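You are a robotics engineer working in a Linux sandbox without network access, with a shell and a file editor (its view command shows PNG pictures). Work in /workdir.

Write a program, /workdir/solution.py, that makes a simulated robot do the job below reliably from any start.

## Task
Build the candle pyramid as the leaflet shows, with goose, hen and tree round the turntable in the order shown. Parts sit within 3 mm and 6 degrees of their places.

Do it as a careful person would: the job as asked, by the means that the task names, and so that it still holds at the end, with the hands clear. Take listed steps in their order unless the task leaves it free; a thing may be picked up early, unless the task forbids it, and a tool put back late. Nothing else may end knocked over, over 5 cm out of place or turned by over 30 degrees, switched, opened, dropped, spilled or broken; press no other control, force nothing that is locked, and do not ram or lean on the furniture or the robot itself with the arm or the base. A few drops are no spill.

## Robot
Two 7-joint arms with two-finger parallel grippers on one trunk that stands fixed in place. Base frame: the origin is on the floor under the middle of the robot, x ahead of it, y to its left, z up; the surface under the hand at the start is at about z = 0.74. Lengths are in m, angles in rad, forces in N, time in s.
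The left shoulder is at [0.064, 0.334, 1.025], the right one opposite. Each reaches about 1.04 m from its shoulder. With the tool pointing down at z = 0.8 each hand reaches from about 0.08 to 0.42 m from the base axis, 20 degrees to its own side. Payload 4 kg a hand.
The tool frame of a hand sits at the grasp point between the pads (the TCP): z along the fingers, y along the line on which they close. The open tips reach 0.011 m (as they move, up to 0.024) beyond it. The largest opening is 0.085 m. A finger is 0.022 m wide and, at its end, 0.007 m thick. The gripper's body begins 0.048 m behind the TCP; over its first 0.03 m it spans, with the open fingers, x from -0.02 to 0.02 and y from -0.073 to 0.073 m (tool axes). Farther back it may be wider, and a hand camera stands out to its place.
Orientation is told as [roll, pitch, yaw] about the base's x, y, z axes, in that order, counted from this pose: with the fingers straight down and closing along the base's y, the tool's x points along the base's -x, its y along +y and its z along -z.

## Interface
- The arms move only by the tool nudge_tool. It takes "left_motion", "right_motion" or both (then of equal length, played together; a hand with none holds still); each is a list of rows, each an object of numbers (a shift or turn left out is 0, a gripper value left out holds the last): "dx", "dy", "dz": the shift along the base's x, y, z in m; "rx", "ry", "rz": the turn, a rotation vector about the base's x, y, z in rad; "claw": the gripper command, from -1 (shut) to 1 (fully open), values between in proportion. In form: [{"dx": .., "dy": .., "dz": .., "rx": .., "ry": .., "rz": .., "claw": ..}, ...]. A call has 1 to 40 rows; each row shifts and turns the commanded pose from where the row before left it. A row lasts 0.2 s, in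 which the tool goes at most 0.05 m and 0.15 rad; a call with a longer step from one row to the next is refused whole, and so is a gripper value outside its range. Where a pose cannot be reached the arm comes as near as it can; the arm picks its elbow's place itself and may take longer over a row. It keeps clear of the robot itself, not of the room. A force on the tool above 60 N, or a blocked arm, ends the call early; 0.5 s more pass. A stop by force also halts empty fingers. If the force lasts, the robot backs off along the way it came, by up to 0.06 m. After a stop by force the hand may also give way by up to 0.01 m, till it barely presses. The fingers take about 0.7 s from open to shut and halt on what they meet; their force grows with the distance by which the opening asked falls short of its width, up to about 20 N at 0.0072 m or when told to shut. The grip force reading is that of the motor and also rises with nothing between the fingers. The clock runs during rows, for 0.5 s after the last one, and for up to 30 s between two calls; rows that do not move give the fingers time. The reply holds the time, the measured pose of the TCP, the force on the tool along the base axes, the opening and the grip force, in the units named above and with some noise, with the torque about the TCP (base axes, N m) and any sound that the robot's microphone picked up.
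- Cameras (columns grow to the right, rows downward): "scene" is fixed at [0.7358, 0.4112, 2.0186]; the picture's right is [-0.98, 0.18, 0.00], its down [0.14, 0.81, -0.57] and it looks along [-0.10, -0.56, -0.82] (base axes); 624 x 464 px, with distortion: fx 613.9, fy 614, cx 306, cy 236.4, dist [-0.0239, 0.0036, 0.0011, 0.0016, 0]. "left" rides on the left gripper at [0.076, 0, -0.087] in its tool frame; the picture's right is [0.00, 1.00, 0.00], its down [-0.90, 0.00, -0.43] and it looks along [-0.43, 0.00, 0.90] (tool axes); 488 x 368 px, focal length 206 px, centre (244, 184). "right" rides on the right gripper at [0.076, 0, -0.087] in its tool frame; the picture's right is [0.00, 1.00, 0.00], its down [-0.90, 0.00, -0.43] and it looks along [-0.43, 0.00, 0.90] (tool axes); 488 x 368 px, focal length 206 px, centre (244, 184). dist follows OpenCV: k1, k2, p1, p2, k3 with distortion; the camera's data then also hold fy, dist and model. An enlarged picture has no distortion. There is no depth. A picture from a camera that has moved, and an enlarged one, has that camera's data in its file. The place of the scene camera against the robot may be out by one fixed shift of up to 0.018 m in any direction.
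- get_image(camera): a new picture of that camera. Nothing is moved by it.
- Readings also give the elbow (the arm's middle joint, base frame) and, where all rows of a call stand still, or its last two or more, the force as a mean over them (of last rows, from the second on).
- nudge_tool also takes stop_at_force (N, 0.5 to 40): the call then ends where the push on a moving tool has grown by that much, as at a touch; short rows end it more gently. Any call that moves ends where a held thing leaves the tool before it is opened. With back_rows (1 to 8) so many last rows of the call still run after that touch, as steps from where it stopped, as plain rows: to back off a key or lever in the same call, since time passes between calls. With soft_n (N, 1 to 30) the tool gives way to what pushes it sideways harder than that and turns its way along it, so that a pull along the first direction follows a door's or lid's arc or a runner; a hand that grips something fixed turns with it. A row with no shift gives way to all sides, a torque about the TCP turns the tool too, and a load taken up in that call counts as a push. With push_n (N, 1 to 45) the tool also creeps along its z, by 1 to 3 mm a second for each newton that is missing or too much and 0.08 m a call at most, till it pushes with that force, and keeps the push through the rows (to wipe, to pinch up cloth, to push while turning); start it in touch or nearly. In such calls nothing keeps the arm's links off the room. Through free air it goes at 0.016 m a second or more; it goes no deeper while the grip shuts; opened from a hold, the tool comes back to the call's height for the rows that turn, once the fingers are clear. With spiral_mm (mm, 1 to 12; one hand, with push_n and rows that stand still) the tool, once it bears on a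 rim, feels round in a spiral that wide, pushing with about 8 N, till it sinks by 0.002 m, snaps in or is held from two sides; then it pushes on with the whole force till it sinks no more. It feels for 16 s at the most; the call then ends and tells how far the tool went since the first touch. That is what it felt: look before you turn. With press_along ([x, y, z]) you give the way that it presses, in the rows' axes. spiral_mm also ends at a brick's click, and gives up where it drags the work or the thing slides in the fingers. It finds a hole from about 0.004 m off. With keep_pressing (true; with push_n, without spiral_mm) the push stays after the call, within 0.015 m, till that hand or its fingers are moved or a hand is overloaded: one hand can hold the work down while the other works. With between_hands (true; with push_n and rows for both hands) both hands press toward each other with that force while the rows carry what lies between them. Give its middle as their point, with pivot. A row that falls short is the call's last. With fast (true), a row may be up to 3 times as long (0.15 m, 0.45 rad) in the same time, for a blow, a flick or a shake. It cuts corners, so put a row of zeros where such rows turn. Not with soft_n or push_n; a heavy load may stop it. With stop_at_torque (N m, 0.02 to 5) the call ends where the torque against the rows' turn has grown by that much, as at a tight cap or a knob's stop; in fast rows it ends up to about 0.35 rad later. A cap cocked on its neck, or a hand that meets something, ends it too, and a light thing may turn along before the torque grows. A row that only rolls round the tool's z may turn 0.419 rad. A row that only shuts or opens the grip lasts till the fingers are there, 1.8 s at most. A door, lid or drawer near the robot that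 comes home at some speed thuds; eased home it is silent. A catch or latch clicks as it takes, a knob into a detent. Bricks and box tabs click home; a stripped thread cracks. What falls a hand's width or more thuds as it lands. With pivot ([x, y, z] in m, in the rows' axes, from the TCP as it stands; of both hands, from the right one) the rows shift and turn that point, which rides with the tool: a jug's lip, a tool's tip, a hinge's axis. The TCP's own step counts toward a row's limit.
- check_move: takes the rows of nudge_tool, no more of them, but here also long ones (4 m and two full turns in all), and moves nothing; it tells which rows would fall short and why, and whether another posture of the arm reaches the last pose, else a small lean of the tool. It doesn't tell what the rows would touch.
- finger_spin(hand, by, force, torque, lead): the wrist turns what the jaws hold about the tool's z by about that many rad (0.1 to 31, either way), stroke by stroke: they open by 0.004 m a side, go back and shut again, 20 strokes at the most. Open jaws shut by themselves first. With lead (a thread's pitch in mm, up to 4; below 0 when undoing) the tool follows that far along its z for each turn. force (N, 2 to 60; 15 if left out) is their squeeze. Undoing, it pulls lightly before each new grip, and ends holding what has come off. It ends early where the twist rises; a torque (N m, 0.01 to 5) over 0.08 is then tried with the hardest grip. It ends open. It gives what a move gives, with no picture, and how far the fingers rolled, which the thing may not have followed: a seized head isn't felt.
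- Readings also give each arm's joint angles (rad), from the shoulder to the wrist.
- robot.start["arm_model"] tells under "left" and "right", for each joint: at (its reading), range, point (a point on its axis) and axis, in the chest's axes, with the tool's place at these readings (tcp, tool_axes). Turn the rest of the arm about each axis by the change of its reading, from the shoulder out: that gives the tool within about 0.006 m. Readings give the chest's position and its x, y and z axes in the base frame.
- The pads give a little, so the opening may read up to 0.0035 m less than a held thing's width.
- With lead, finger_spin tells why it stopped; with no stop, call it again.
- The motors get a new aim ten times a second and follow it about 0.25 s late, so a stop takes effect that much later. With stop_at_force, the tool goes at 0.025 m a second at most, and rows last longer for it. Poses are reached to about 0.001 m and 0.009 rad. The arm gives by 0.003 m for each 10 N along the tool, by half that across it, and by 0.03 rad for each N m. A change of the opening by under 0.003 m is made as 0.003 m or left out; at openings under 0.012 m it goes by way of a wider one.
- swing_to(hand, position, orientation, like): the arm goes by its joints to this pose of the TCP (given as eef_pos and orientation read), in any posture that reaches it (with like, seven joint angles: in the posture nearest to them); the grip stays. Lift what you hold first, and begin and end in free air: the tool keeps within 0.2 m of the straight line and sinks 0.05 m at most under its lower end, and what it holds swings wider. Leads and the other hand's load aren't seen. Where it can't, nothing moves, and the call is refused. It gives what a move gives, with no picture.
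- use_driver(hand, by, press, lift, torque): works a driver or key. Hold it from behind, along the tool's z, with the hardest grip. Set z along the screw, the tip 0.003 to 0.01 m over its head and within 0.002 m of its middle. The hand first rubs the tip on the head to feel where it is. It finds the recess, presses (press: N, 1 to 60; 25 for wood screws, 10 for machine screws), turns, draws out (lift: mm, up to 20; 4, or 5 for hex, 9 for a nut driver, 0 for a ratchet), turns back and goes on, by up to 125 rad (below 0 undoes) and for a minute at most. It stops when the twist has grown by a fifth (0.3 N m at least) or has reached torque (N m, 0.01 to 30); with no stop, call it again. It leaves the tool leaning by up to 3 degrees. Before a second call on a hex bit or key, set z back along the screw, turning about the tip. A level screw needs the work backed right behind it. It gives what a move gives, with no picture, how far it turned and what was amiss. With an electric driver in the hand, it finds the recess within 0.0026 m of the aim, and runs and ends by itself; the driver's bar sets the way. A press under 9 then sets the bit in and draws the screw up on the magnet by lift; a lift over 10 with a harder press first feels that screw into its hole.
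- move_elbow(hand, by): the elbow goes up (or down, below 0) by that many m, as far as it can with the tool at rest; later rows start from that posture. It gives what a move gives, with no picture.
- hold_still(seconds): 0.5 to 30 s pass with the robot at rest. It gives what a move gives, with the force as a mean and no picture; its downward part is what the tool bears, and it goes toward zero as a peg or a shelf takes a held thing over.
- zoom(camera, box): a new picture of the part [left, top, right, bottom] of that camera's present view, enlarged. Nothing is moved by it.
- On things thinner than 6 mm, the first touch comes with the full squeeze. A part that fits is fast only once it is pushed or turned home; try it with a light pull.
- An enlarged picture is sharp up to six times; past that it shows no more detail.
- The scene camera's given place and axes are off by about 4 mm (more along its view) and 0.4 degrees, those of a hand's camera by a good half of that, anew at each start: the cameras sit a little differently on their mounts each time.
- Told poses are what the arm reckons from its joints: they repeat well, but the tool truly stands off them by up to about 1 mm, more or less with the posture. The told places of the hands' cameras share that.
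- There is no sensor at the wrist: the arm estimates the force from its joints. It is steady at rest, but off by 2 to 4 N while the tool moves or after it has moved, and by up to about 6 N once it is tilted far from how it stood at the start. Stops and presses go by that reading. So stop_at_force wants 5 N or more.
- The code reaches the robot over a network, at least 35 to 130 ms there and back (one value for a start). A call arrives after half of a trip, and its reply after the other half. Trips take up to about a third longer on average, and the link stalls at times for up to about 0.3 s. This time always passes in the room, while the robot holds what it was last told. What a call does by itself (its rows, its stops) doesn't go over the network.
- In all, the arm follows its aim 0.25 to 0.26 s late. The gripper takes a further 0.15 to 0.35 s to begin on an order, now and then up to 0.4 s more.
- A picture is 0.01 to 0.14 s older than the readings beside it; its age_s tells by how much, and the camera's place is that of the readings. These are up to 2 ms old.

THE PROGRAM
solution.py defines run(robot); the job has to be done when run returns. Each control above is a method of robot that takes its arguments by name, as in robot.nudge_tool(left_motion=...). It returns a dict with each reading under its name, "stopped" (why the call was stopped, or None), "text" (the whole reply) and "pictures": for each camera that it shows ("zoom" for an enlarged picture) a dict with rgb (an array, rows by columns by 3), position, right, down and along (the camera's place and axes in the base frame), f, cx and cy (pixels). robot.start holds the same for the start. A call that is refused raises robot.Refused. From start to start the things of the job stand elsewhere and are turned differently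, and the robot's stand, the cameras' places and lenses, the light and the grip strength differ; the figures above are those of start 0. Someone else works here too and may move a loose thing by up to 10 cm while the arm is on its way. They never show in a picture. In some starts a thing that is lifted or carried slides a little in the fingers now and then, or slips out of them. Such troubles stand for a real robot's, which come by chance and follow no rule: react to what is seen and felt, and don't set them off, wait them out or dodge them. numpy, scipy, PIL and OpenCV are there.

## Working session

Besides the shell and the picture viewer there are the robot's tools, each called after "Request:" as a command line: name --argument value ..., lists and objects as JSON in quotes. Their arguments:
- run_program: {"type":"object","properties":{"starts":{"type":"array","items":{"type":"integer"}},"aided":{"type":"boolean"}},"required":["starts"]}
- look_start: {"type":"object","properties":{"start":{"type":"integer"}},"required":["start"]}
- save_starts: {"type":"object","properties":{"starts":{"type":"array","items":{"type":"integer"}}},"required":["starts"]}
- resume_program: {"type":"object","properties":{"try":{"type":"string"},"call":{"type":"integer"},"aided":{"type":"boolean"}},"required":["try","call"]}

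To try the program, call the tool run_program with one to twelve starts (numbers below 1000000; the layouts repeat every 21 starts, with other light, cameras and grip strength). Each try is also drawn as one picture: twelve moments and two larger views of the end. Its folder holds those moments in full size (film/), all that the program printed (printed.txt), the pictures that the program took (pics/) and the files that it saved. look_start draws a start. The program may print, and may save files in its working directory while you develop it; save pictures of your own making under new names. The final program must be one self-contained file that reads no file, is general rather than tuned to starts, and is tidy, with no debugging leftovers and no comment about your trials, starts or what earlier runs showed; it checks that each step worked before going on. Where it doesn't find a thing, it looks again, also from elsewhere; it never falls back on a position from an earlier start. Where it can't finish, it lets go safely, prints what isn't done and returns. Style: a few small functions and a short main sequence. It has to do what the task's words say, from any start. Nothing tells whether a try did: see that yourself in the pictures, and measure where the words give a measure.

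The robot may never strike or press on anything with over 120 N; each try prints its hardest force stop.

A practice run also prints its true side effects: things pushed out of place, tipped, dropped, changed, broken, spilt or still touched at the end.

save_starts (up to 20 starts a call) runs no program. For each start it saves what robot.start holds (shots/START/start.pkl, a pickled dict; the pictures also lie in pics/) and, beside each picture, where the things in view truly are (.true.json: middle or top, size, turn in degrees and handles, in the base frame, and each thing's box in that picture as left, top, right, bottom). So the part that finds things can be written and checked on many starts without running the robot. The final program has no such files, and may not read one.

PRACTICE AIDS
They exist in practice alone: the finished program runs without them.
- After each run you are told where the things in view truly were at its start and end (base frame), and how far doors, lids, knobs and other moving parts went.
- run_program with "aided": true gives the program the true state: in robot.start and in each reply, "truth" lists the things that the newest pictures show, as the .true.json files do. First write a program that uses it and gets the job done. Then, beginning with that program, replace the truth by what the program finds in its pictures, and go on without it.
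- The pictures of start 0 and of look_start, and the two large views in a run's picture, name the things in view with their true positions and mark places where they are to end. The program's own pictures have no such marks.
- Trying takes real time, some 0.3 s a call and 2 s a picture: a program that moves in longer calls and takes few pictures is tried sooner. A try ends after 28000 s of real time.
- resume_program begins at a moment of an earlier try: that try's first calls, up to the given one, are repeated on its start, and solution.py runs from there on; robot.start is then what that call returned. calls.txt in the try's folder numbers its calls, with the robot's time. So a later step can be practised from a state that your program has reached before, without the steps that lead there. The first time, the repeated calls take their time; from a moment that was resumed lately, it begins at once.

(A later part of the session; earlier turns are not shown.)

```bash
cd /workdir; cat src/i_grasp.py src/j_rig.py
```

```text
# ---------------------------------------------------------------- ways to hold the parts

def holds(point, width, tilts, cost=0.0, bites=(10,), across=Y, up=Z):
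    """Grasps at a point of a part: they close along across and come from up, tilted about across.

    The bite is how far the finger tips reach past the point. Rows are tool pose, width and cost.
    """
    rows = []
    for tilt, side, bite in itertools.product(tilts, (1, -1), bites):
        y, z = side * unit(across), -pose(turn=unit(across) * tilt * DEG)[:3, :3] @ unit(up)
        tool = pose(np.multiply(point, MM) - z * (finger_tip(width * MM) - bite * MM),
                    axes=np.array([np.cross(y, z), y, z]).T)
        rows.append((tool, width * MM, cost + 0.06 * max(0, 7 - bite)))
    return rows


def rolled(degrees):
    """Closing line and way in of a grasp that is rolled about the part's x."""
    R = pose(turn=X * degrees * DEG)[:3, :3]
    return dict(across=R @ Y, up=R @ Z)


def tilts(low, high):
    return range(low, high + 1, 15)


def bird_holds(width, height):
    rows = holds((0, 0, 3), 22, tilts(90, 180), 1.5, (4,), X, Z) + holds((0, 0, 3), 22, tilts(-180, -90), 1.5, (4,), X, Z)
    for roll in (0, 15, -15, 30, -30, 45, -45, 65, -65, 90, -90):
        girth = 2 * np.hypot(width * np.cos(roll * DEG), height * np.sin(roll * DEG))
        for x in (-1, -7):
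            rows += holds((x, 0, 21), girth, range(-60, 61, 20), 0.008 * abs(roll) - 0.03 * x, (6,), **rolled(roll))
    return rows


def vane_holds():
    rows = holds((14, 0, 5), 10.2, tilts(-75, 75), 0, (3.5,)) + holds((14, 0, 5), 10.2, tilts(135, 180), 1, (3.5,))
    for roll in (90, -90):
        rows += holds((16, 0, 5.25), 10.5, tilts(-60, 45), 1, (1, 3.5), **rolled(roll))
    for x, cost in ((55, 1.2), (88, 1.5)):
        rows += holds((x, 0, 5), 2.5, range(0, 360, 20), cost, (8,), **rolled(BLADE_ROLL + 90))
    return rows


def grasp_rows(kind):
    """A kind's grasps, and how many times a turn about its z repeats them."""
    if kind == "turntable":
        return sum((holds((0, 0, z), 8, tilts(0, 135), c) for z, c in ((70, 0), (105, 0.1), (148, 0.3))), []), 24
    if kind == "column":
        return (holds((0, 0, 64), 15.4, tilts(45, 135)) + holds((0, 0, 114.7), 19, tilts(0, 120), 0.3)
                + holds((0, 0, 14.5), 19, tilts(60, 180), 1)), 24
    if kind == "candle":
        return sum((holds((0, 0, z), 14, tilts(0, 180), c) for z, c in ((14, 0.5), (42, 0), (61, 0.1))), []), 24
    if kind == "yoke":
        return sum((holds((0, y, 6), 18, tilts(-180, 165), 0.2 * (y > 40), (2, 4.5), X) for y in (33, 44)), []), 3
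    if kind == "hub":
        return holds((0, 0, 42), 15.8, tilts(0, 105), 0, (6, 11)) + holds((0, 0, 17), 62, tilts(0, 180), 0.6, (7,)), 24
    if kind == "tree":
        crown = [holds((0, 0, 37), 26.8, tilts(0, 105), 0.008 * abs(r), (7,), **rolled(r)) for r in (0, 25, -25)]
        return sum(crown, []) + holds((0, 0, 3), 22, tilts(90, 180), 1.5, (4,)), 24
    if kind == "vane":
        return vane_holds(), 1
    return bird_holds(*{"goose": (9.9, 8.2), "hen": (8.4, 8.7)}[kind]), 1


@functools.cache
def grasps_of(kind):
    """Tool poses in the part's frame, widths and costs of the grasps that suit it, and their symmetry."""
    rows, repeats = grasp_rows(kind)
    skin = SHAPES[kind].skin[:, :3]
    space = Space(-1, [skin])

    def suits(tool, width, _):
        local, tip = apply(inv(tool), skin), finger_tip(width)
        between = (abs(local[:, 0]) < 0.011) & (local[:, 2] < tip) & (local[:, 2] > tip - 0.0375)
        points, radii = hand_points(whole_mm(width + GRIP_PLAY))
        return (between.any() and abs(local[between, 1]).max() < width / 2 + 0.7 * MM
                and space.clearance(apply(backed(tool), points), radii).min() > GRIP_ROOM)

    tools, widths, costs = map(np.array, zip(*[row for row in rows if suits(*row)]))
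    return tools, widths, costs, yawed(np.arange(repeats) * 2 * np.pi / repeats)


def backed(tool, shares=(0, 0.15, 0.35, 0.65, 1)):
    return tool @ pose(np.outer(shares, -STAND_OFF * Z))


class Access:
    """What it costs an arm to get at tool poses (a row of them for each grasp) and to lift from there.

    The costs start out hopeful; settle checks the best pose of one row in full.
    """

    def __init__(self, arm, space, tools, widths, lift, costs=0.0):
        self.arm, self.space, self.tools, self.widths, self.lift = arm, space, tools, widths, lift
        self.cost, self.posture = np.full(tools.shape[:2], np.inf), {}
        free = norm(tools[..., :3, 3] - arm.lengths[2] * tools[..., :3, 2] - arm.shoulder) < arm.lengths[:2].sum()
        free[free] = space.clearance(apply(tools[free], WRIST_BALLS[:, :3]), WRIST_BALLS[:, 3], 0.004) > 0.003
        for k in np.nonzero(free.any(1))[0]:
            points, radii = (v[::23] for v in hand_points(whole_mm(widths[k] + GRIP_PLAY)))
            free[k, free[k]] = space.clearance(apply(tools[k, free[k]], points), radii, 0.003) > GRIP_ROOM
        if free.any():
            self.cost[free] = self.postures(tools[free])[1].min(1)
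        self.cost += costs

    def postures(self, tools):
        q, cost = self.arm.postures(tools)
        return q, cost + 0.12 * abs(q - self.arm.q).max(-1)

    def settle(self, k):
        """Check the best pose of row k; returns whether that had been done before."""
        m = self.cost[k].argmin()
        if (k, m) in self.posture:
            return True
        tool, (points, radii) = self.tools[k, m], hand_points(whole_mm(self.widths[k] + GRIP_PLAY))
        way = np.vstack([backed(tool), pose(np.outer((0.15, 0.4, 0.7, 1), self.lift)) @ tool])
        hand = apply(way, points)
        room = self.space.clearance(hand, radii, 0.01).min()
        (q,), (cost,) = self.postures(tool[None])
        for j in np.argsort(cost)[:3] if room > GRIP_ROOM else ():
            postures, ok = self.arm.follow(q[j], way[[0, 4, 8]])
            if np.isfinite(cost[j]) and ok.all() and self.space.clearance(*self.arm.balls(postures)[:2]).min() > 0.006:
                self.cost[k, m] += cost[j] - cost.min() + 60 * (0.01 - room) + np.maximum(0.3 - postures[:, 3], 0).sum()
                self.posture[k, m] = postures
                return False
        self.cost[k, m] = np.inf
        return False

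    def best(self, k):
        """Index, tool pose and postures (at the part, backed off, lifted) of row k's best pose."""
        m = self.cost[k].argmin()
        return m, self.tools[k, m], self.posture[k, m]


class Exchange:
    """What it costs to pass a part from each grasp to each other one, checked in full as it is asked for."""

    def __init__(self, tools, widths, turns):
        self.tools, self.widths, self.turns, self.checked = tools, widths, turns, {}
        self.takers = turns @ tools[:, None]
        balls = np.vstack([WRIST_BALLS[[0, 2, 4]], [[0, 0, -0.07, 0.03], [0, 0, -0.02, 0.02], [0, 0, 0.012, 0.011]]])
        places = apply(self.takers, balls[:, :3])
        self.cost = np.empty((len(tools),) + self.takers.shape[:2])
        for k, tool in enumerate(tools):
            room = (norm(places[:, :, None] - apply(tool, balls[:, :3])[:, None]) - balls[:, 3] - balls[:, 3:]).min((2, 3))
            facing = self.takers[..., :3, 2] @ tool[:3, 2]
            self.cost[k] = np.where((room > 0) & (facing < 0.4), 0.4 * (1 + facing) + 25 * np.maximum(0.03 - room, 0), np.inf)

    def settle(self, k, j):
        m = self.cost[k, j].argmin()
        if (k, j, m) in self.checked:
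            return True
        (giver, pad), (taker, radii) = (hand_points(whole_mm(self.widths[i] + GRIP_PLAY)) for i in (k, j))
        wrist = (WRIST_BALLS[:, None, :3] + WRIST_BALLS[:, 3, None, None] * BALL[:100]).reshape(-1, 3)
        space = Space(-1, [apply(backed(self.tools[k], (0, 0.4, 1)), np.vstack([giver, wrist])).reshape(-1, 3)])
        way = backed(self.takers[j, m], (0, 0.4, 1))
        room = min(space.clearance(apply(way, taker), radii).min(),
                   space.clearance(apply(way, WRIST_BALLS[:, :3]), WRIST_BALLS[:, 3]).min())
        self.cost[k, j, m] += 30 * (0.03 - room) if room > HANDS_ROOM else np.inf
        self.checked[k, j, m] = True
        return False


def cheapest_chain(first, last, costs, exchange, passes):
    """The grasps, one after the other, that take a part from first to last with so many passes; and their cost."""
    for _ in range(2500):
        totals, steps = [first.cost.min(1) + costs], exchange.cost.min(2) + costs if passes else None
        for _ in range(passes):
            totals.append((totals[-1][:, None] + steps).min(0))
        end = totals[-1] + last.cost.min(1)
        chain = [end.argmin()]
        if np.isinf(end[chain[0]]):
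            break
        for total in totals[-2::-1]:
            chain.insert(0, (total + steps[:, chain[0]]).argmin())
        if first.settle(chain[0]) and last.settle(chain[-1]) and all(map(exchange.settle, chain, chain[1:]) if passes else ()):
            return end.min(), chain
    return np.inf, None


# ---------------------------------------------------------------- moving and looking

class Trouble(Exception):
    """A step did not go as planned."""


class Rig:
    """The robot, and the things known to be round it."""

    def __init__(self, robot):
        self.robot, self.table, self.things = robot, TABLE, []
        self.arms = [Arm(robot.start, side) for side in ("left", "right")]
        self.scene = Camera("scene", 12 * MM, 0.5 * DEG)
        self.lenses = {name: dict(picture) for name, picture in robot.start["pictures"].items()}

    def call(self, control, **arguments):
        try:
            reply = getattr(self.robot, control)(**arguments)
        except self.robot.Refused as refusal:
            raise Trouble(f"{control} was refused: {refusal}") from None
        for arm in self.arms:
            if f"{arm.side}_eef_pos" in reply:
                arm.read(reply)
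        return reply

    def other(self, arm):
        return self.arms[arm is self.arms[0]]

    def clouds(self, without=()):
        return [apply(t.T, t.shape.skin[:, :3]) for t in self.things if t not in without]

    def body(self, arm):
        """The arm as it is now, among everything else as it is now."""
        space = Space(self.table, self.clouds([arm.held]) + [self.other(arm).cloud()])
        return Body(arm, space, load=apply(arm.grip, arm.held.shape.skin[:, :3]) if arm.held else None)

    def swing(self, arm, path):
        """Go through these postures, in swings short enough to keep the tool near a straight line."""
        for q in path:
            tools = arm.forward(np.linspace(arm.q, q, 21))[0]
            way, T = tools[:, :3, 3], tools[-1]
            if norm(way - np.linspace(way[0], way[-1], 21)).max() > 0.15 or way[:, 2].min() < way[[0, -1], 2].min() - 0.03:
                self.swing(arm, [(arm.q + q) / 2, q])
                continue
            angles = Rotation.from_matrix(T[:3, :3] @ TOOL_DOWN).as_euler("xyz")
            reply = self.call("swing_to", hand=arm.side, position=T[:3, 3].tolist(), orientation=angles.tolist(),
                              like=q.tolist())
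            if reply["stopped"]:
                raise Trouble(f"the {arm.side} arm was stopped on its way: {reply['stopped']}")

    def slide(self, arm, *goals, opening=None, pace=0.03, **options):
        """Move the tool through these poses in straight lines; returns why it was stopped, if it was."""
        rows = []
        for start, goal in zip((arm.T,) + goals, goals):
            step = gap(start, goal)
            count = int(max(norm(step[:3]) / pace, norm(step[3:]) / (4 * pace))) + 1
            rows += [dict(zip(("dx", "dy", "dz", "rx", "ry", "rz"), (step / count).tolist())) for _ in range(count)]
        if opening is not None:
            rows = rows or [{}]
            rows[0]["claw"] = float(np.clip(2 * opening / FULL_OPENING - 1, -1, 1))
        for first in range(0, len(rows), 40):
            stopped = self.call("nudge_tool", **{f"{arm.side}_motion": rows[first:first + 40]}, **options)["stopped"]
            if stopped:
                return stopped
        return None

    def snap(self, arm, points=None):
        """A picture from a hand's camera (or, with no arm, the scene's), enlarged to frame these points."""
        camera = arm.camera if arm else self.scene
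        lens = self.lenses[camera.name]
        whole = View(lens, camera)
        if arm:
            whole.told = arm.T @ HAND_CAMERA
        low, high = np.zeros(2), whole.size.astype(float)
        if points is not None:
            pixels = np.clip(whole.project(points)[0], 0, whole.size)
            half = whole.size / 2 * np.clip((np.ptp(pixels, axis=0) / whole.size).max(), 1 / 6, 1)
            middle = np.clip((pixels.min(0) + pixels.max(0)) / 2, half, whole.size - half)
            low, high = middle - half, middle + half
        reply = self.call("zoom", camera=camera.name, box=np.r_[low, high].round(1).tolist())
        return View(reply["pictures"]["zoom"], camera, body_of(self.arms))

    def note(self, *_):
        pass

    def in_the_way(self, arm, cloud):
        return Body(arm, Space(-1, [cloud])).room(arm.q[None], ARMS_ROOM + MM)[0] < ARMS_ROOM

    def go(self, arm, goal, onward=()):
        """Swing an arm to a posture; the other arm, if it is free, makes way for that and for the onward ones."""
        other, taken = self.other(arm), np.vstack([arm.cloud(q) for q in (goal, *onward)])
        path = None if not other.held and self.in_the_way(other, taken) else self.body(arm).path(arm.q, goal)
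        if not path and not other.held:
            self.park(other, taken)
            path = self.body(arm).path(arm.q, goal)
        if not path:
            raise Trouble(f"no way was found for the {arm.side} arm")
        self.swing(arm, path)

    def travel(self, arm, tools, costs=0.0, taken=None):
        """Take the tool to the best of these poses that it can get to and that is clear of the taken space."""
        body = self.body(arm)
        q, cost = arm.postures(tools)
        cost = cost + np.reshape(costs, (-1, 1)) + 0.4 * abs(q - arm.q).max(-1)
        order = np.argsort(cost, axis=None)[:min(2400, np.isfinite(cost).sum())]
        kept = Body(arm, Space(-1, [self.other(arm).cloud() if taken is None else taken]))
        tries = 0
        for batch in np.array_split(order, len(order) // 24 + 1) if len(order) else ():
            goals, ok = arm.follow(q.reshape(-1, 7)[batch], tools[batch // q.shape[1]])
            ok &= (body.room(goals) > TRAVEL_ROOM) & (kept.room(goals, ARMS_ROOM + MM) > ARMS_ROOM)
            if ok.any():
                if path := body.path(arm.q, goals[ok][0]):
                    return self.swing(arm, path)
                if (tries := tries + 1) > 3:
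                    break
        raise Trouble(f"no way was found for the {arm.side} arm")

    def park(self, arm, taken=None):
        """Draw an arm back to its own side, high over the table's near edge."""
        side = np.sign(arm.shoulder[1])
        places = arm.shoulder + polar(0.42, side * np.array([10, 35, 60]), 0.02)
        turns = pose(turn=np.outer((0, -0.6), Y))[:, None] @ yawed(np.arange(0, 360, 30) * DEG)
        self.travel(arm, pose(places[:, None, None], axes=turns[..., :3, :3] @ TOOL_DOWN).reshape(-1, 4, 4), 0, taken)

    def meeting(self, giver, tool, width):
        """Postures in which the giver holds its part out and the other hand stands off a grasp of it."""
        taker, rng = self.other(giver), np.random.default_rng(0)
        ground = np.array([t.T[:3, 3] for t in self.things if t is not giver.held and t.kind != "leaflet"])
        places = (rng.dirichlet([1, 1, 1], 4000)[..., None] * rng.choice(ground, (4000, 3))).sum(1)
        places[:, 2] = self.table + rng.uniform(0.1, 0.36, len(places))
        parts = pose(places, axes=Rotation.random(len(places), rng).as_matrix())
        tools = [parts @ inv(giver.grip), parts @ tool]
        options = [arm.postures(T) for arm, T in zip((giver, taker), tools)]
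        costs = [cost + 0.2 * abs(q - arm.q).max(-1) for arm, (q, cost) in zip((giver, taker), options)]
        total = costs[0].min(1) + costs[1].min(1) + 4 * (places[:, 2] - self.table)
        space = Space(self.table, self.clouds([giver.held]))
        load = apply(giver.grip, giver.held.shape.skin[:, :3])
        bodies = Body(giver, space, load=load), Body(taker, space, width + GRIP_PLAY)
        for i in np.argsort(total)[:min(300, np.isfinite(total).sum())]:
            found = [arm.follow(q[i, cost[i].argmin()], backed(T[i], (0, 1)))
                     for arm, (q, _), cost, T in zip((giver, taker), options, costs, tools)]
            if all(ok.all() and body.room(q).min() > TRAVEL_ROOM for body, (q, ok) in zip(bodies, found)):
                (a, radii), (b, _) = (arm.balls(q[:1])[:2] for arm, (q, _) in zip((giver, taker), found))
                if (norm(a[0, :18, None] - b[0]) - radii[:18, None] - radii).min() > 0.03:
                    return found[0][0][0], found[1][0]
        raise Trouble(f"no place was found to pass the {giver.held.kind} from hand to hand")


def viewpoints(target, distance, ways, raised=15):
    """Tool poses whose camera sees the target from these directions, a little above the picture's middle."""
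    ways = unit(np.atleast_2d(ways))
    across = unit(np.cross(Z, ways) + 1e-6 * Y)
    eyes = pose(target + distance * ways, axes=np.stack([across, np.cross(across, ways), -ways], -1))
    rolls = yawed(np.arange(0, 360, 30) * DEG) @ pose(turn=-raised * DEG * X) @ inv(HAND_CAMERA)
    return (eyes[:, None] @ rolls).reshape(-1, 4, 4)


def bearing(azimuth, elevation):
    return polar(np.cos(np.multiply(elevation, DEG)), azimuth, np.sin(np.multiply(elevation, DEG)))
```

```bash
cd /workdir; cat src/k_task.py dev/lib.py dev/p1.py dev/logs.py tools.py
```

```text
# ---------------------------------------------------------------- seats

LOOSE = np.repeat([3 * MM, 4 * DEG], 3)
STEADY = np.array([2 * MM, 2 * MM, 1 * MM, 0.2 * DEG, 0.2 * DEG, 1 * DEG])
PIVOTED = np.array([2 * MM, 2 * MM, 1 * MM, 2 * DEG, 2 * DEG, 10 * DEG])

# How far a part goes into (or over) what takes it, and how many turns about its z are as good.
FITS = {"turntable": (14, 24), "goose": (4, 1), "hen": (4, 1), "tree": (4, 24), "column": (12, 24), "yoke": (47, 3),
        "candle": (16, 24), "hub": (26, 24), "vane": (19, 1)}


class Seat:
    """A place for a part of some kind on another thing."""

    def __init__(self, kind, anchor, at, yaw=0):
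        self.kind, self.anchor, self.local = kind, anchor, pose(np.multiply(at, MM), Z * yaw * DEG)
        self.depth, self.repeats = FITS[kind][0] * MM, FITS[kind][1]

    def poses(self):
        return self.anchor.T @ self.local @ yawed(np.arange(self.repeats) * 2 * np.pi / self.repeats)

    def nearest(self, T, height=0.0):
        """The pose at this height over the seat that is turned most like T."""
        R = (inv(self.anchor.T @ self.local) @ T)[:3, :3]
        yaw, step = np.arctan2(R[1, 0] - R[0, 1], R[0, 0] + R[1, 1]), 2 * np.pi / self.repeats
        return self.anchor.T @ self.local @ pose(height * Z, Z * (yaw if self.repeats > 6 else step * round(yaw / step)))

    def error(self, T):
        """Shift and turn of a part at T from the seat, in the seat's axes."""
        return gap(np.eye(4), inv(self.nearest(T)) @ T)


# ---------------------------------------------------------------- measuring

def carry(rig, anchor, change):
    for thing in rig.things:
        if thing.seat and thing.seat.anchor is anchor:
            thing.T = change @ thing.T
            carry(rig, thing, change)


def refit(rig, things, views, spreads, **options):
    before = [thing.T for thing in things]
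    errors = fit(things, views, spreads, rig.things, **options)
    for thing, T in zip(things, before):
        carry(rig, thing, thing.T @ inv(T))
    for arm in rig.arms:
        if arm.held in things:
            arm.grip = inv(arm.T) @ arm.held.T
    return errors


def outline(thing, grow=1.25):
    middle = thing.shape.middle
    return apply(thing.T, middle + grow * (thing.shape.corners - middle))


def watch(rig, worker, postures, seat):
    """Bring the other arm's camera to where it will see a part over its seat, from another side than the worker's."""
    arm, tool = rig.other(worker), worker.forward(postures[:1])[0][0]
    part = Thing(worker.held.kind, pose(seat.depth * seat.anchor.T[:3, 2]) @ tool @ worker.grip)
    points, normals = near_seat(part, seat)
    middle, things = points.mean(0), [part] + [t for t in rig.things if t is not worker.held]
    sight, body = unit((tool @ HAND_CAMERA)[:3, 3] - middle), body_of([worker], postures[0])
    taken = np.vstack([worker.cloud(q) for q in postures])

    def cost(eye):
        way = unit(eye - middle)
        seen = in_sight(eye, points[normals @ way > 0.1], things, body).mean()
        return 4 * (1 - seen) + 3 * (way @ sight) ** 2 + 3 * norm(eye - middle) + way[2] ** 2

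    ways = bearing(*grid(range(0, 360, 20), (18, 35, 55)).T)
    eyes = [(distance, way) for distance in (0.27, 0.36, 0.48) for way in ways]
    tools = np.array([viewpoints(middle, *eye) for eye in eyes])
    costs = arm.postures(tools.reshape(-1, 4, 4))[1].min(1).reshape(len(eyes), -1)
    costs = np.array([cost(middle + distance * way) if np.isfinite(c).any() else np.inf
                      for (distance, way), c in zip(eyes, costs)])
    camera = arm.T @ HAND_CAMERA
    x, y, z = apply(inv(camera), middle[None])[0]
    framed = abs(x) < 0.8 * z and -0.65 * z < y < 0.15 * z
    if not framed or cost(camera[:3, 3]) > costs.min() + 1.2 or rig.in_the_way(arm, taken):
        rig.travel(arm, tools.reshape(-1, 4, 4), np.repeat(costs, tools.shape[1]), taken)


def near_seat(thing, seat):
    """Points and normals on a part and its anchor round the joint between them."""
    joint = seat.nearest(thing.T, seat.depth / 2)[:3, 3]
    rows = []
    for t in (thing, seat.anchor):
        skin = np.c_[apply(t.T, t.shape.skin[:, :3]), t.shape.skin[:, 3:6] @ t.T[:3, :3].T]
        skin = skin[norm(skin[:, :3] - joint) < max(0.035, 0.6 * thing.shape.radius)]
        rows.append(skin[::len(skin) // 60 + 1])
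    return np.hsplit(np.vstack(rows), 2)


def measure(rig, thing, seat, reach=3 * MM):
    """Fit a part and its anchor in the same pictures; returns the part's error from its seat."""
    points = np.vstack([outline(thing), seat.nearest(thing.T)[:3, 3] + 0.05 * BALL])
    views = [rig.snap(arm, points) for arm in (*rig.arms, None)]
    refit(rig, [thing, seat.anchor], views, [LOOSE, STEADY if seat.anchor.kind == "base" else PIVOTED], reach=reach)
    error = seat.error(thing.T)
    rig.note("measure", thing, seat.anchor, views, error)
    return error


# ---------------------------------------------------------------- planning a part's way

def lift_of(thing):
    """How a part is first moved: out of a socket along its axis, else straight up."""
    return 0.035 * (thing.T[:3, 2] if thing.T[2, 2] > np.cos(6 * DEG) else Z)


def plan(rig, thing, seats):
    """The arms and grasps, in their order, that bring a part to one of the seats."""
    tools, widths, costs, turns = grasps_of(thing.kind)
    holder = next((arm for arm in rig.arms if arm.held is thing), None)
    if holder:
        tools, widths, costs = np.vstack([tools, [inv(holder.grip)]]), np.r_[widths, holder.width], np.r_[costs, 0]
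    space = Space(rig.table, rig.clouds([thing]))
    places = np.vstack([seat.poses() for seat in seats])
    lift = places[0, :3, 2] * (seats[0].depth + HOVER)

    @functools.cache
    def first(arm):
        if holder:
            return Holding(len(tools), arm is holder)
        return Access(arm, space, thing.T @ turns @ tools[:, None], widths, lift_of(thing))

    last = functools.cache(lambda arm: Access(arm, space, places @ tools[:, None], widths, lift))
    exchange = functools.cache(lambda: Exchange(tools, widths, turns))
    best = np.inf, None
    for passes in range(3):
        for arm in [holder] if holder else rig.arms:
            end = rig.other(arm) if passes % 2 else arm
            if best[0] > passes * PASS_COST:
                cost, chain = cheapest_chain(first(arm), last(end), costs, exchange() if passes else None, passes)
                best = min(best, (cost + passes * PASS_COST, arm, end, chain), key=lambda b: b[0])
    if np.isinf(best[0]):
        raise Trouble(f"no way was found to bring the {thing.kind} to its place")
    cost, arm, end, chain = best
    rig.note("plan", thing, cost, arm.side, chain, widths[chain])
    if not holder:
        return functools.partial(pick, rig, arm, thing, widths[chain[0]], *first(arm).best(chain[0])[1:])
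    if len(chain) > 1:
        taker = exchange().takers[chain[1], exchange().cost[chain[0], chain[1]].argmin()]
        return functools.partial(hand_over, rig, arm, widths[chain[1]], taker)
    index, _, postures = last(arm).best(chain[0])
    return functools.partial(put, rig, arm, seats[index // seats[0].repeats], postures)


class Holding:
    """Stands in for an Access where the part is in the hand already, by the last of the grasps."""

    def __init__(self, count, held):
        self.cost = np.where(held & (np.arange(count) == count - 1), 0, np.inf)[:, None]

    def settle(self, _):
        return True


# ---------------------------------------------------------------- handling the parts

def close_on(rig, arm, thing, width, tool):
    """From a stand-off, move in to a grasp (given in the part's frame) and shut the fingers."""
    goal = thing.T @ tool
    rig.slide(arm, *backed(goal, (0.8, 0.25)))
    if stopped := rig.slide(arm, goal, pace=0.005, stop_at_force=10):
        rig.slide(arm, *backed(arm.T, [0.8]))
        raise Trouble(f"the fingers met something on the way to the {thing.kind}: {stopped}")
    rig.note("at grasp", gap(arm.T, goal))
    rig.slide(arm, opening=0)
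    rig.note("closed", arm.opening, width, arm.force)
    arm.held, arm.grip, arm.width = thing, inv(arm.T) @ thing.T, width


def let_go(rig, arm):
    rig.slide(arm, opening=arm.width + GRIP_PLAY)
    arm.held = None
    rig.slide(arm, *backed(arm.T, [0.3]), pace=0.01)
    rig.slide(arm, *backed(arm.T, [0.7]))


def pick(rig, arm, thing, width, tool, postures):
    tool = inv(thing.T) @ tool
    rig.slide(arm, opening=width + GRIP_PLAY)
    rig.go(arm, postures[1], postures[::2])
    views = [rig.snap(camera, outline(thing, 1.5)) for camera in (arm, None)]
    before = thing.T
    refit(rig, [thing], views, [LOOSE])
    rig.note("look", thing, views, gap(before, thing.T))
    lift = lift_of(thing)
    close_on(rig, arm, thing, width, tool)
    rig.slide(arm, pose(lift) @ arm.T, pace=0.01)
    rig.note("lifted", arm.opening, arm.force)


def hand_over(rig, giver, width, tool):
    taker, thing = rig.other(giver), giver.held
    giving, taking = rig.meeting(giver, tool, width)
    rig.slide(taker, opening=width + GRIP_PLAY)
    rig.go(giver, giving)
    rig.go(taker, taking[1])
    views = [rig.snap(camera, outline(thing, 1.5)) for camera in (*rig.arms, None)]
    before = thing.T
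    refit(rig, [thing], views, [LOOSE])
    rig.note("look", thing, views, gap(before, thing.T))
    close_on(rig, taker, thing, width, tool)
    let_go(rig, giver)


def put(rig, arm, seat, postures):
    thing = arm.held
    watch(rig, arm, postures, seat)
    rig.go(arm, postures[2])
    watch(rig, arm, postures, seat)
    for _ in range(4):
        error = measure(rig, thing, seat)
        if norm(error[:2]) < 0.3 * MM and norm(error[3:]) < 0.6 * DEG and error[2] < seat.depth + 6 * MM:
            break
        rig.slide(arm, seat.nearest(thing.T, seat.depth + 3 * MM) @ inv(arm.grip), pace=0.01)
    stopped = rig.slide(arm, seat.nearest(thing.T, -3 * MM) @ inv(arm.grip), pace=0.0015, stop_at_force=6)
    rig.note("down", stopped, seat.error(thing.T), arm.force)
    measure(rig, thing, seat)
    let_go(rig, arm)
    thing.seat = seat
    measure(rig, thing, seat)


def install(rig, thing, seats):
    for _ in range(6):
        plan(rig, thing, seats)()
        if thing.seat:
            return


def all_of(rig, kind):
    return [thing for thing in rig.things if thing.kind == kind]


def seats_for(rig, kind):
    """The seats that a part of this kind may take."""
    (base,), (turntable,), (hub,) = (all_of(rig, k) for k in ("base", "turntable", "hub"))
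    if kind == "turntable":
        return [Seat(kind, base, 32 * Z)]
    if kind == "column":
        return [Seat(kind, base, polar(SOCKET_CIRCLE, a, 31.8)) for a in THIRDS]
    if kind == "yoke":
        return [Seat(kind, base, 149.3 * Z)]
    if kind == "candle":
        return [Seat(kind, base, polar(CUP_CIRCLE, a + 180, 32)) for a in THIRDS]
    if kind == "hub":
        return [Seat(kind, turntable, 170 * Z)]
    if kind == "vane":
        return [Seat(kind, hub, polar(HOLE_CIRCLE, a, 28.1), a) for a in SIXTHS]
    angles = THIRDS
    for other in FIGURES:
        if seat := all_of(rig, other)[0].seat:
            angles = [np.arctan2(*seat.local[1::-1, 3]) / DEG + 120 * (FIGURES.index(kind) - FIGURES.index(other))]
    return [Seat(kind, turntable, polar(RING_CIRCLE, a, 22), a + 90) for a in angles]


def free_seats(rig, kind):
    taken = [t.seat.local[:3, 3] for t in all_of(rig, kind) if t.seat]
    return [seat for seat in seats_for(rig, kind) if all(norm(seat.local[:3, 3] - at) > MM for at in taken)]


FIGURES = ("goose", "hen", "tree")
STEPS = ("turntable",) + FIGURES + ("column", "yoke", "candle", "hub", "vane")
"""dev loader: exec all src files into the caller's namespace"""
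import glob,sys,pickle,time
sys.path.insert(0,'/workdir')
from tools import load,truth,save,montage
for _f in sorted(glob.glob('/workdir/src/*.py')): exec(compile(open(_f).read(),_f,'exec'))
np.set_printoptions(precision=4,suppress=True,linewidth=170)
KIND={'pyramid base':'base','turned column':'column','pyramid candle':'candle','pyramid turntable':'turntable','wooden goose':'goose','wooden hen':'hen','wooden apple tree':'tree','pyramid yoke':'yoke','vane hub':'hub','pyramid vane':'vane'}
def rough_things(tr):
    out=[]
    for t in tr:
        k=KIND[t['name']];sh=SHAPES[k];T=pose(t['centre'],Z*t['yaw']*DEG)
        mid=sh.middle*[0,0,1] if k in('goose','hen') else sh.middle
        out.append(Thing(k,T@pose(-mid)))
    return out
class Rec:
    """wraps the robot: records calls and zoom pictures"""
    def __init__(s,robot): s.r=robot;s.start=robot.start;s.Refused=robot.Refused;s.log=[];s.tag='';s.last=robot.start
    def __getattr__(s,n):
        def f(**k):
            t0=time.time()
            try: r=getattr(s.r,n)(**k)
            except s.r.Refused as e: s.log.append((n,k,{'refused':str(e)},s.tag,0));raise
            s.log.append((n,k,r,s.tag,time.time()-t0))
            if 'clock' in r and 'left_eef_pos' in r: s.last=r
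            return r
        return f
    def dump(s): pickle.dump((s.start,s.log),open('log.pkl','wb'))
def fmt(x):
    if isinstance(x,Thing): return f'{x.kind}({x.match:.2f})'
    if isinstance(x,np.ndarray) and x.shape==(6,): return '['+' '.join(f'{v:.1f}' for v in x[:3]*1000)+' | '+' '.join(f'{v:.1f}' for v in x[3:]/DEG)+']'
    if isinstance(x,(float,np.floating)): return f'{x:.4g}'
    if isinstance(x,list) and x and isinstance(x[0],View): return 'v'+','.join(str(getattr(v,'n','?')) for v in x)
    if isinstance(x,list): return '['+' '.join(map(fmt,x))+']'
    return str(x)
class DevRig(Rig):
    """prints notes, numbers the views and keeps the believed world at each note"""
    def __init__(s,robot): Rig.__init__(s,robot);s.nv=0;s.notes=[]
    def snap(s,*a,**k):
        v=Rig.snap(s,*a,**k);v.n=s.nv;s.nv+=1;return v
    def note(s,*a):
        r=s.robot;line=f"{len(getattr(r,'log',()))} t={getattr(r,'last',{}).get('clock',0):.0f} "+' '.join(map(fmt,a));print(line)
        vs=next((x for x in a if isinstance(x,list) and x and isinstance(x[0],View)),[])
        s.notes.append(dict(line=line,views=[v.n for v in vs],things=[(t.kind,t.T.copy()) for t in s.things],focus=[s.things.index(x) for x in a if isinstance(x,Thing) and x in s.things],fix={c.name:c.fix for c in [x.camera for x in s.arms]+[s.scene]}))
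    def dump(s): s.robot.dump();pickle.dump(s.notes,open('notes.pkl','wb'))
def E(x,y,z,*a): return pose((x,y,z),axes=Rotation.from_euler('xyz',a or (0,0,0),degrees=True).as_matrix())
def world2():
    W=[('base',E(.7006,.1316,.74,0,0,-90)),('turntable',E(.5522,.5329,.7406,-18.07,-9.02,46.9)@pose(3*MM*Z)),('yoke',E(.7999,.4666,.7473,-3.78,-6.54,-124.75)),
     ('goose',E(.5462,.1027,.74,0,0,131.3)),('hen',E(.534,.045,.74,0,0,37.7)),('tree',E(.6065,-.3096,.74)),('hub',E(.6005,-.4068,.74,0,0,78.7)),
     ('stand',E(.6391,.3448,.74)),('rack',E(.7002,-.1952,.74)),('block',E(.5991,.5226,.74,0,0,3.7)),('tripod',E(.7837,.3712,.74,0,0,32.2)),('leaflet',E(.9415,.088,.74))]
    W+=[('column',E(.6697,y,.7546)) for y in(.2897,.3447,.4)]+[('candle',E(.6092,y,.7537)) for y in(.29,.345,.4)]
    W+=[('vane',E(.7005,y,.7736,-3.2,0,0)) for y in(-.0576,-.1126,-.2226)]+[('vane',E(.8982,-.0398,.7521,-64.6,0,-100.8)),('vane',E(.6104,-.1311,.752,-64,0,50.8)),('vane',E(.5281,-.1701,.752,-64,0,79.4))]
    return [Thing(k,T) for k,T in W]

class Fake:
    """kinematics only"""
    class Refused(Exception): pass
    def __init__(s,start): s.start=start;s.arms={k:Arm(start,k) for k in('left','right')};s.clock=0
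    def reply(s):
        r={'stopped':None,'clock':s.clock}
        for k,a in s.arms.items():
            r.update({k+'_eef_pos':a.T[:3,3],k+'_orientation':Rotation.from_matrix(a.T[:3,:3]@TOOL_DOWN).as_euler('xyz'),k+'_joint angles':a.q,k+'_gripper_width':a.opening,k+'_force':np.zeros(3),k+'_finger_force':0})
        return r
    def swing_to(s,hand,position,orientation,like):
        a=s.arms[hand];s.clock+=.7+abs(a.q-like).max()/.34;a.q=np.array(like);a.T=a.forward(a.q[None])[0][0];return s.reply()
    def nudge_tool(s,**k):
        for h,a in s.arms.items():
            for row in k.get(h+'_motion',()):
                a.T=moved(a.T,np.array([row.get(n,0) for n in('dx','dy','dz','rx','ry','rz')],float));q,ok=a.follow(a.q,a.T[None]);a.q=q[0];s.clock+=.2
                if not ok[0]: print('   !! unreachable row',h,a.q.round(2))
                if 'claw' in row: a.opening=(row['claw']+1)/2*.085;s.clock+=.8
        s.clock+=.6;return s.reply()
    def zoom(s,camera,box):
        p=dict(s.start['pictures'][camera]);p['rgb']=np.zeros((8,8,3),np.uint8);s.clock+=.15
        return {'pictures':{'zoom':p},'stopped':None}
exec(open('/workdir/dev/lib.py').read())
import traceback
def run(robot):
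    rec=Rec(robot);rig=DevRig(rec);rig.things=world2();B=all_of(rig,'base')[0]
    try:
        V=[]
        for arm in rig.arms:
            X=B.T[:3,3]+[0,0,.03];az=np.degrees(np.arctan2(*(arm.shoulder-X)[[1,0]]))
            for dist,daz,el,ra in [(.33,0,72,5),(.27,50,48,20),(.27,-50,48,20)]:
                try: rig.travel(arm,viewpoints(X,dist,bearing(az+daz,el),ra));V.append(rig.snap(arm,X+.14*BALL))
                except Trouble as e: print(e)
            if arm.side=='left': rig.park(arm)
        rig.park(arm);V.append(rig.snap(None,X+.3*BALL))
        fit([B],V[-1:],[np.repeat([1e-4,1e-3],3)],rig.things,reach=20*MM,calibrate=True)
        for r in(10,3): fit([B],V,[np.array([.01,.01,.0003,.001,.001,.05])],rig.things,reach=r*MM,calibrate=True)
        rig.note('calib',B,V,*[gap(np.eye(4),c.fix) for c in [a.camera for a in rig.arms]+[rig.scene]])
        for kind in STEPS:
            for t in all_of(rig,kind):
                try: install(rig,t,free_seats(rig,kind))
                except Trouble as e:
                    print('FAIL',kind,e);return
    except Exception: traceback.print_exc(file=sys.stdout)
    finally: rig.dump()
exec(open('/workdir/dev/lib.py').read())
def rundir(n,start=None):
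    g=sorted(glob.glob('/workdir/runs/*' if n is None else f'/workdir/runs/{int(n):03d}_start{"*" if start is None else start}'));return g[-1]
def readlog(n,start=None): return pickle.load(open(rundir(n,start)+'/log.pkl','rb'))
def logviews(n,start=None):
    st,log=readlog(n,start);arms=[Arm(st,s) for s in('left','right')];cams={a.side:a.camera for a in arms};cams['scene']=Camera('scene',.012,.5*DEG);V=[]
    for i,(name,k,r,tag,dt) in enumerate(log):
        if 'left_eef_pos' in r:
            for a in arms: a.read(r)
        if name=='zoom' and 'pictures' in r:
            v=View(r['pictures']['zoom'],cams[k['camera']],body_of(arms));v.tag=tag;v.call=i+1;v.truth=r.get('truth');v.tools={a.side:(a.T,a.q,a.opening) for a in arms};V.append(v)
    return V,arms,st
def draw(view,things,scale=1,others=(),label=None):
    im=cv2.resize(view.rgb,None,fx=scale,fy=scale,interpolation=cv2.INTER_CUBIC if scale>1 else cv2.INTER_AREA)
    for t in things:
        e=contour(t,view,list(things)+list(others),500)
        if not len(e): continue
        px,n,_=edge_normals(view,apply(t.T,e[:,:3]),e[:,3:]@t.T[:3,:3].T)
        off,st=find_edges(view,px,n,4)
        ok=((abs(off)<1)&(st>0)).any(1)
        for p,o in zip(px,ok): cv2.circle(im,tuple(np.round(((p+.5)*scale-.5)*16).astype(int)),11,(0,255,255) if o else (0,0,255),-1,cv2.LINE_AA,4)
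    if label is not None: cv2.putText(im,str(label),(3,14),0,.5,(0,255,0),1)
    return im
def mk(shape,T):
    SHAPES['x']=shape;return Thing('x',T)
import pickle,cv2,numpy as np,json
def load(s): return pickle.load(open(f'/workdir/shots/{s}/start.pkl','rb'))
def truth(s,c='scene'): return json.load(open(f'/workdir/shots/{s}/pics/000_{c}.true.json'))['things']
def save(n,rgb): cv2.imwrite(n,rgb[...,::-1])
def montage(ims,cols):
    h=max(i.shape[0] for i in ims);w=max(i.shape[1] for i in ims)
    rows=(len(ims)+cols-1)//cols
    M=np.zeros((rows*h,cols*w,3),np.uint8)
    for k,i in enumerate(ims): M[k//cols*h:k//cols*h+i.shape[0],k%cols*w:k%cols*w+i.shape[1]]=i
    return M
```

View /workdir/start0/pics/000_scene.png

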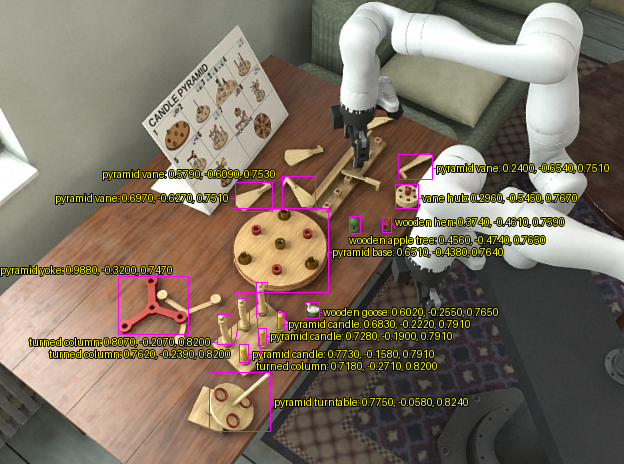

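```bash
cd /workdir; ls runs; ls runs/009_start44 runs/009_start44/film; tail -50 runs/009_start44/printed.txt; grep -n swing runs/009_start2/calls.txt | tail -8 | cut -c1-400
```

```text
002_start1
003_start9
004_start9
005_start9
006_start0
006_start1
006_start2
006_start3
006_start4
006_start5
007_start2
008_start2
009_start2
009_start23
009_start44
runs/009_start44:
calls.txt
film
film.png
log.pkl
notes.pkl
pics
printed.txt
solution.py

runs/009_start44/film:
00_0s.png
01_18s.png
02_37s.png
03_55s.png
04_74s.png
05_96s.png
06_106s.png
07_137s.png
08_177s.png
09_244s.png
10_290s.png
11_338s.png
93 t=137 measure goose(0.72) turntable(0.67) v38,39,40 [-0.8 -0.2 6.5 | -0.0 -0.1 0.3]
95 t=140 down None [0.1 -0.3 0.2 | 0.1 0.1 0.3] [-4.7 -1.9  2.1]
98 t=140 measure goose(0.66) turntable(0.66) v41,42,43 [0.0 0.3 0.8 | -1.4 0.4 0.1]
104 t=144 measure goose(0.67) turntable(0.69) v44,45,46 [0.2 0.8 0.9 | -0.8 -0.0 0.7]
104 t=144 plan hen(0.00) 1.168 left [65] [0.0168]
111 t=177 look hen(0.81) v47,48 [0.9 -0.7 -1.2 | -0.3 0.2 0.2]
113 t=180 at grasp [0.4 -0.3 0.4 | -0.1 -0.3 0.1]
114 t=181 closed 0.0168 0.01684 [-2.8 -0.9 -0.4]
115 t=182 lifted 0.0168 [-1.4 -0.1 -2.4]
115 t=182 plan hen(0.81) 0.4653 left [96] [0.0168]
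123 t=228 measure hen(0.73) turntable(0.65) v49,50,51 [0.8 0.3 26.8 | 0.8 -0.2 0.7]
127 t=230 measure hen(0.71) turntable(0.66) v52,53,54 [-0.1 0.5 6.7 | 0.4 -0.2 0.4]
131 t=231 measure hen(0.72) turntable(0.66) v55,56,57 [-0.3 -0.3 6.8 | -0.1 0.1 0.4]
135 t=232 measure hen(0.71) turntable(0.67) v58,59,60 [-0.2 -0.1 6.8 | -0.1 0.1 0.0]
136 t=235 down None [1.1 -0.6 -0.4 | -0.1 -0.0 0.1] [-3.1 -0.1  0.8]
139 t=235 measure hen(0.63) turntable(0.64) v61,62,63 [0.5 -0.0 0.7 | -2.9 -0.2 -0.5]
145 t=238 measure hen(0.40) turntable(0.65) v64,65,66 [-0.0 0.2 -0.9 | -3.4 0.3 -1.9]
145 t=238 plan tree(0.00) 0.4337 left [35] [0.0268]
151 t=251 look tree(0.95) v67,68 [0.9 -0.9 -0.1 | -0.4 0.2 0.6]
153 t=254 at grasp [0.6 -1.1 0.8 | 0.1 -0.3 0.2]
154 t=255 closed 0.0269 0.0268 [0.5 0.7 1.3]
155 t=256 lifted 0.0269 [ 0.4 -0.2 -1.8]
155 t=256 plan tree(0.95) 0.1208 left [62] [0.0268]
163 t=274 measure tree(0.87) turntable(0.67) v69,70,71 [-0.3 -0.6 25.9 | 0.0 -0.8 0.0]
167 t=276 measure tree(0.87) turntable(0.65) v72,73,74 [-0.1 0.3 6.7 | -0.1 -0.6 -0.0]
171 t=277 measure tree(0.86) turntable(0.67) v75,76,77 [0.1 0.4 7.7 | 0.3 0.3 -0.0]
175 t=278 measure tree(0.86) turntable(0.65) v78,79,80 [-0.1 -0.5 6.5 | -0.2 0.2 0.0]
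177 t=281 down None [1.0 0.5 -0.9 | 0.0 -0.1 -0.0] [0.5 1.3 4.7]
180 t=281 measure tree(0.79) turntable(0.48) v81,82,83 [-0.2 0.2 0.1 | 1.0 -3.4 0.0]
186 t=285 measure tree(0.87) turntable(0.63) v84,85,86 [-2.0 -0.3 1.4 | 0.6 -3.3 0.0]
186 t=285 plan column(0.00) 0.3169 right [1] [0.0154]
193 t=301 look column(0.69) v87,88 [1.4 -0.0 -0.5 | -0.3 -0.0 -0.1]
195 t=303 at grasp [0.5 0.6 0.7 | -0.0 -0.3 0.3]
196 t=304 closed 0.0145 0.0154 [-2.6  1.4  1.5]
197 t=306 lifted 0.0145 [-1.8  2.  -0.1]
197 t=306 plan column(0.69) 0.04623 right [50] [0.0154]
203 t=312 measure column(0.67) base(0.77) v89,90,91 [-1.5 0.8 35.5 | -0.2 -0.2 0.0]
207 t=314 measure column(0.68) base(0.77) v92,93,94 [0.3 -0.7 14.4 | -0.4 -0.3 -0.0]
211 t=315 measure column(0.69) base(0.76) v95,96,97 [0.4 -0.2 16.3 | -0.0 -0.0 0.0]
215 t=316 measure column(0.69) base(0.76) v98,99,100 [-0.5 0.7 14.4 | -0.0 -0.0 -0.0]
217 t=320 down None [0.5 0.1 0.1 | -0.1 -0.1 -0.0] [-3.9  0.9  5.5]
220 t=320 measure column(0.69) base(0.75) v101,102,103 [0.4 0.1 0.0 | 0.1 -0.1 0.0]
226 t=324 measure column(0.66) base(0.75) v104,105,106 [0.6 -0.0 -0.1 | -0.3 -0.2 0.0]
226 t=324 plan column(0.00) 0.2826 right [1] [0.0154]
232 t=333 look column(0.71) v107,108 [1.1 0.7 0.4 | -0.3 -0.1 0.1]
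234 t=335 at grasp [0.7 0.2 0.7 | 0.1 -0.0 -0.2]
235 t=337 closed 0.0147 0.0154 [-0.6  1.   3.9]
236 t=338 lifted 0.0147 [-0.4  0.9  1.9]
236 t=338 plan column(0.71) 0.1293 right [50] [0.0154]
FAIL column no way was found for the left arm
29:29 54.1 s swing_to
48:48 71.7 s swing_to
49:49 75.0 s swing_to
50:50 78.2 s swing_to
51:51 80.1 s swing_to
58:58 86.5 s swing_to
59:59 90.4 s swing_to
60:60 94.7 s swing_to
```

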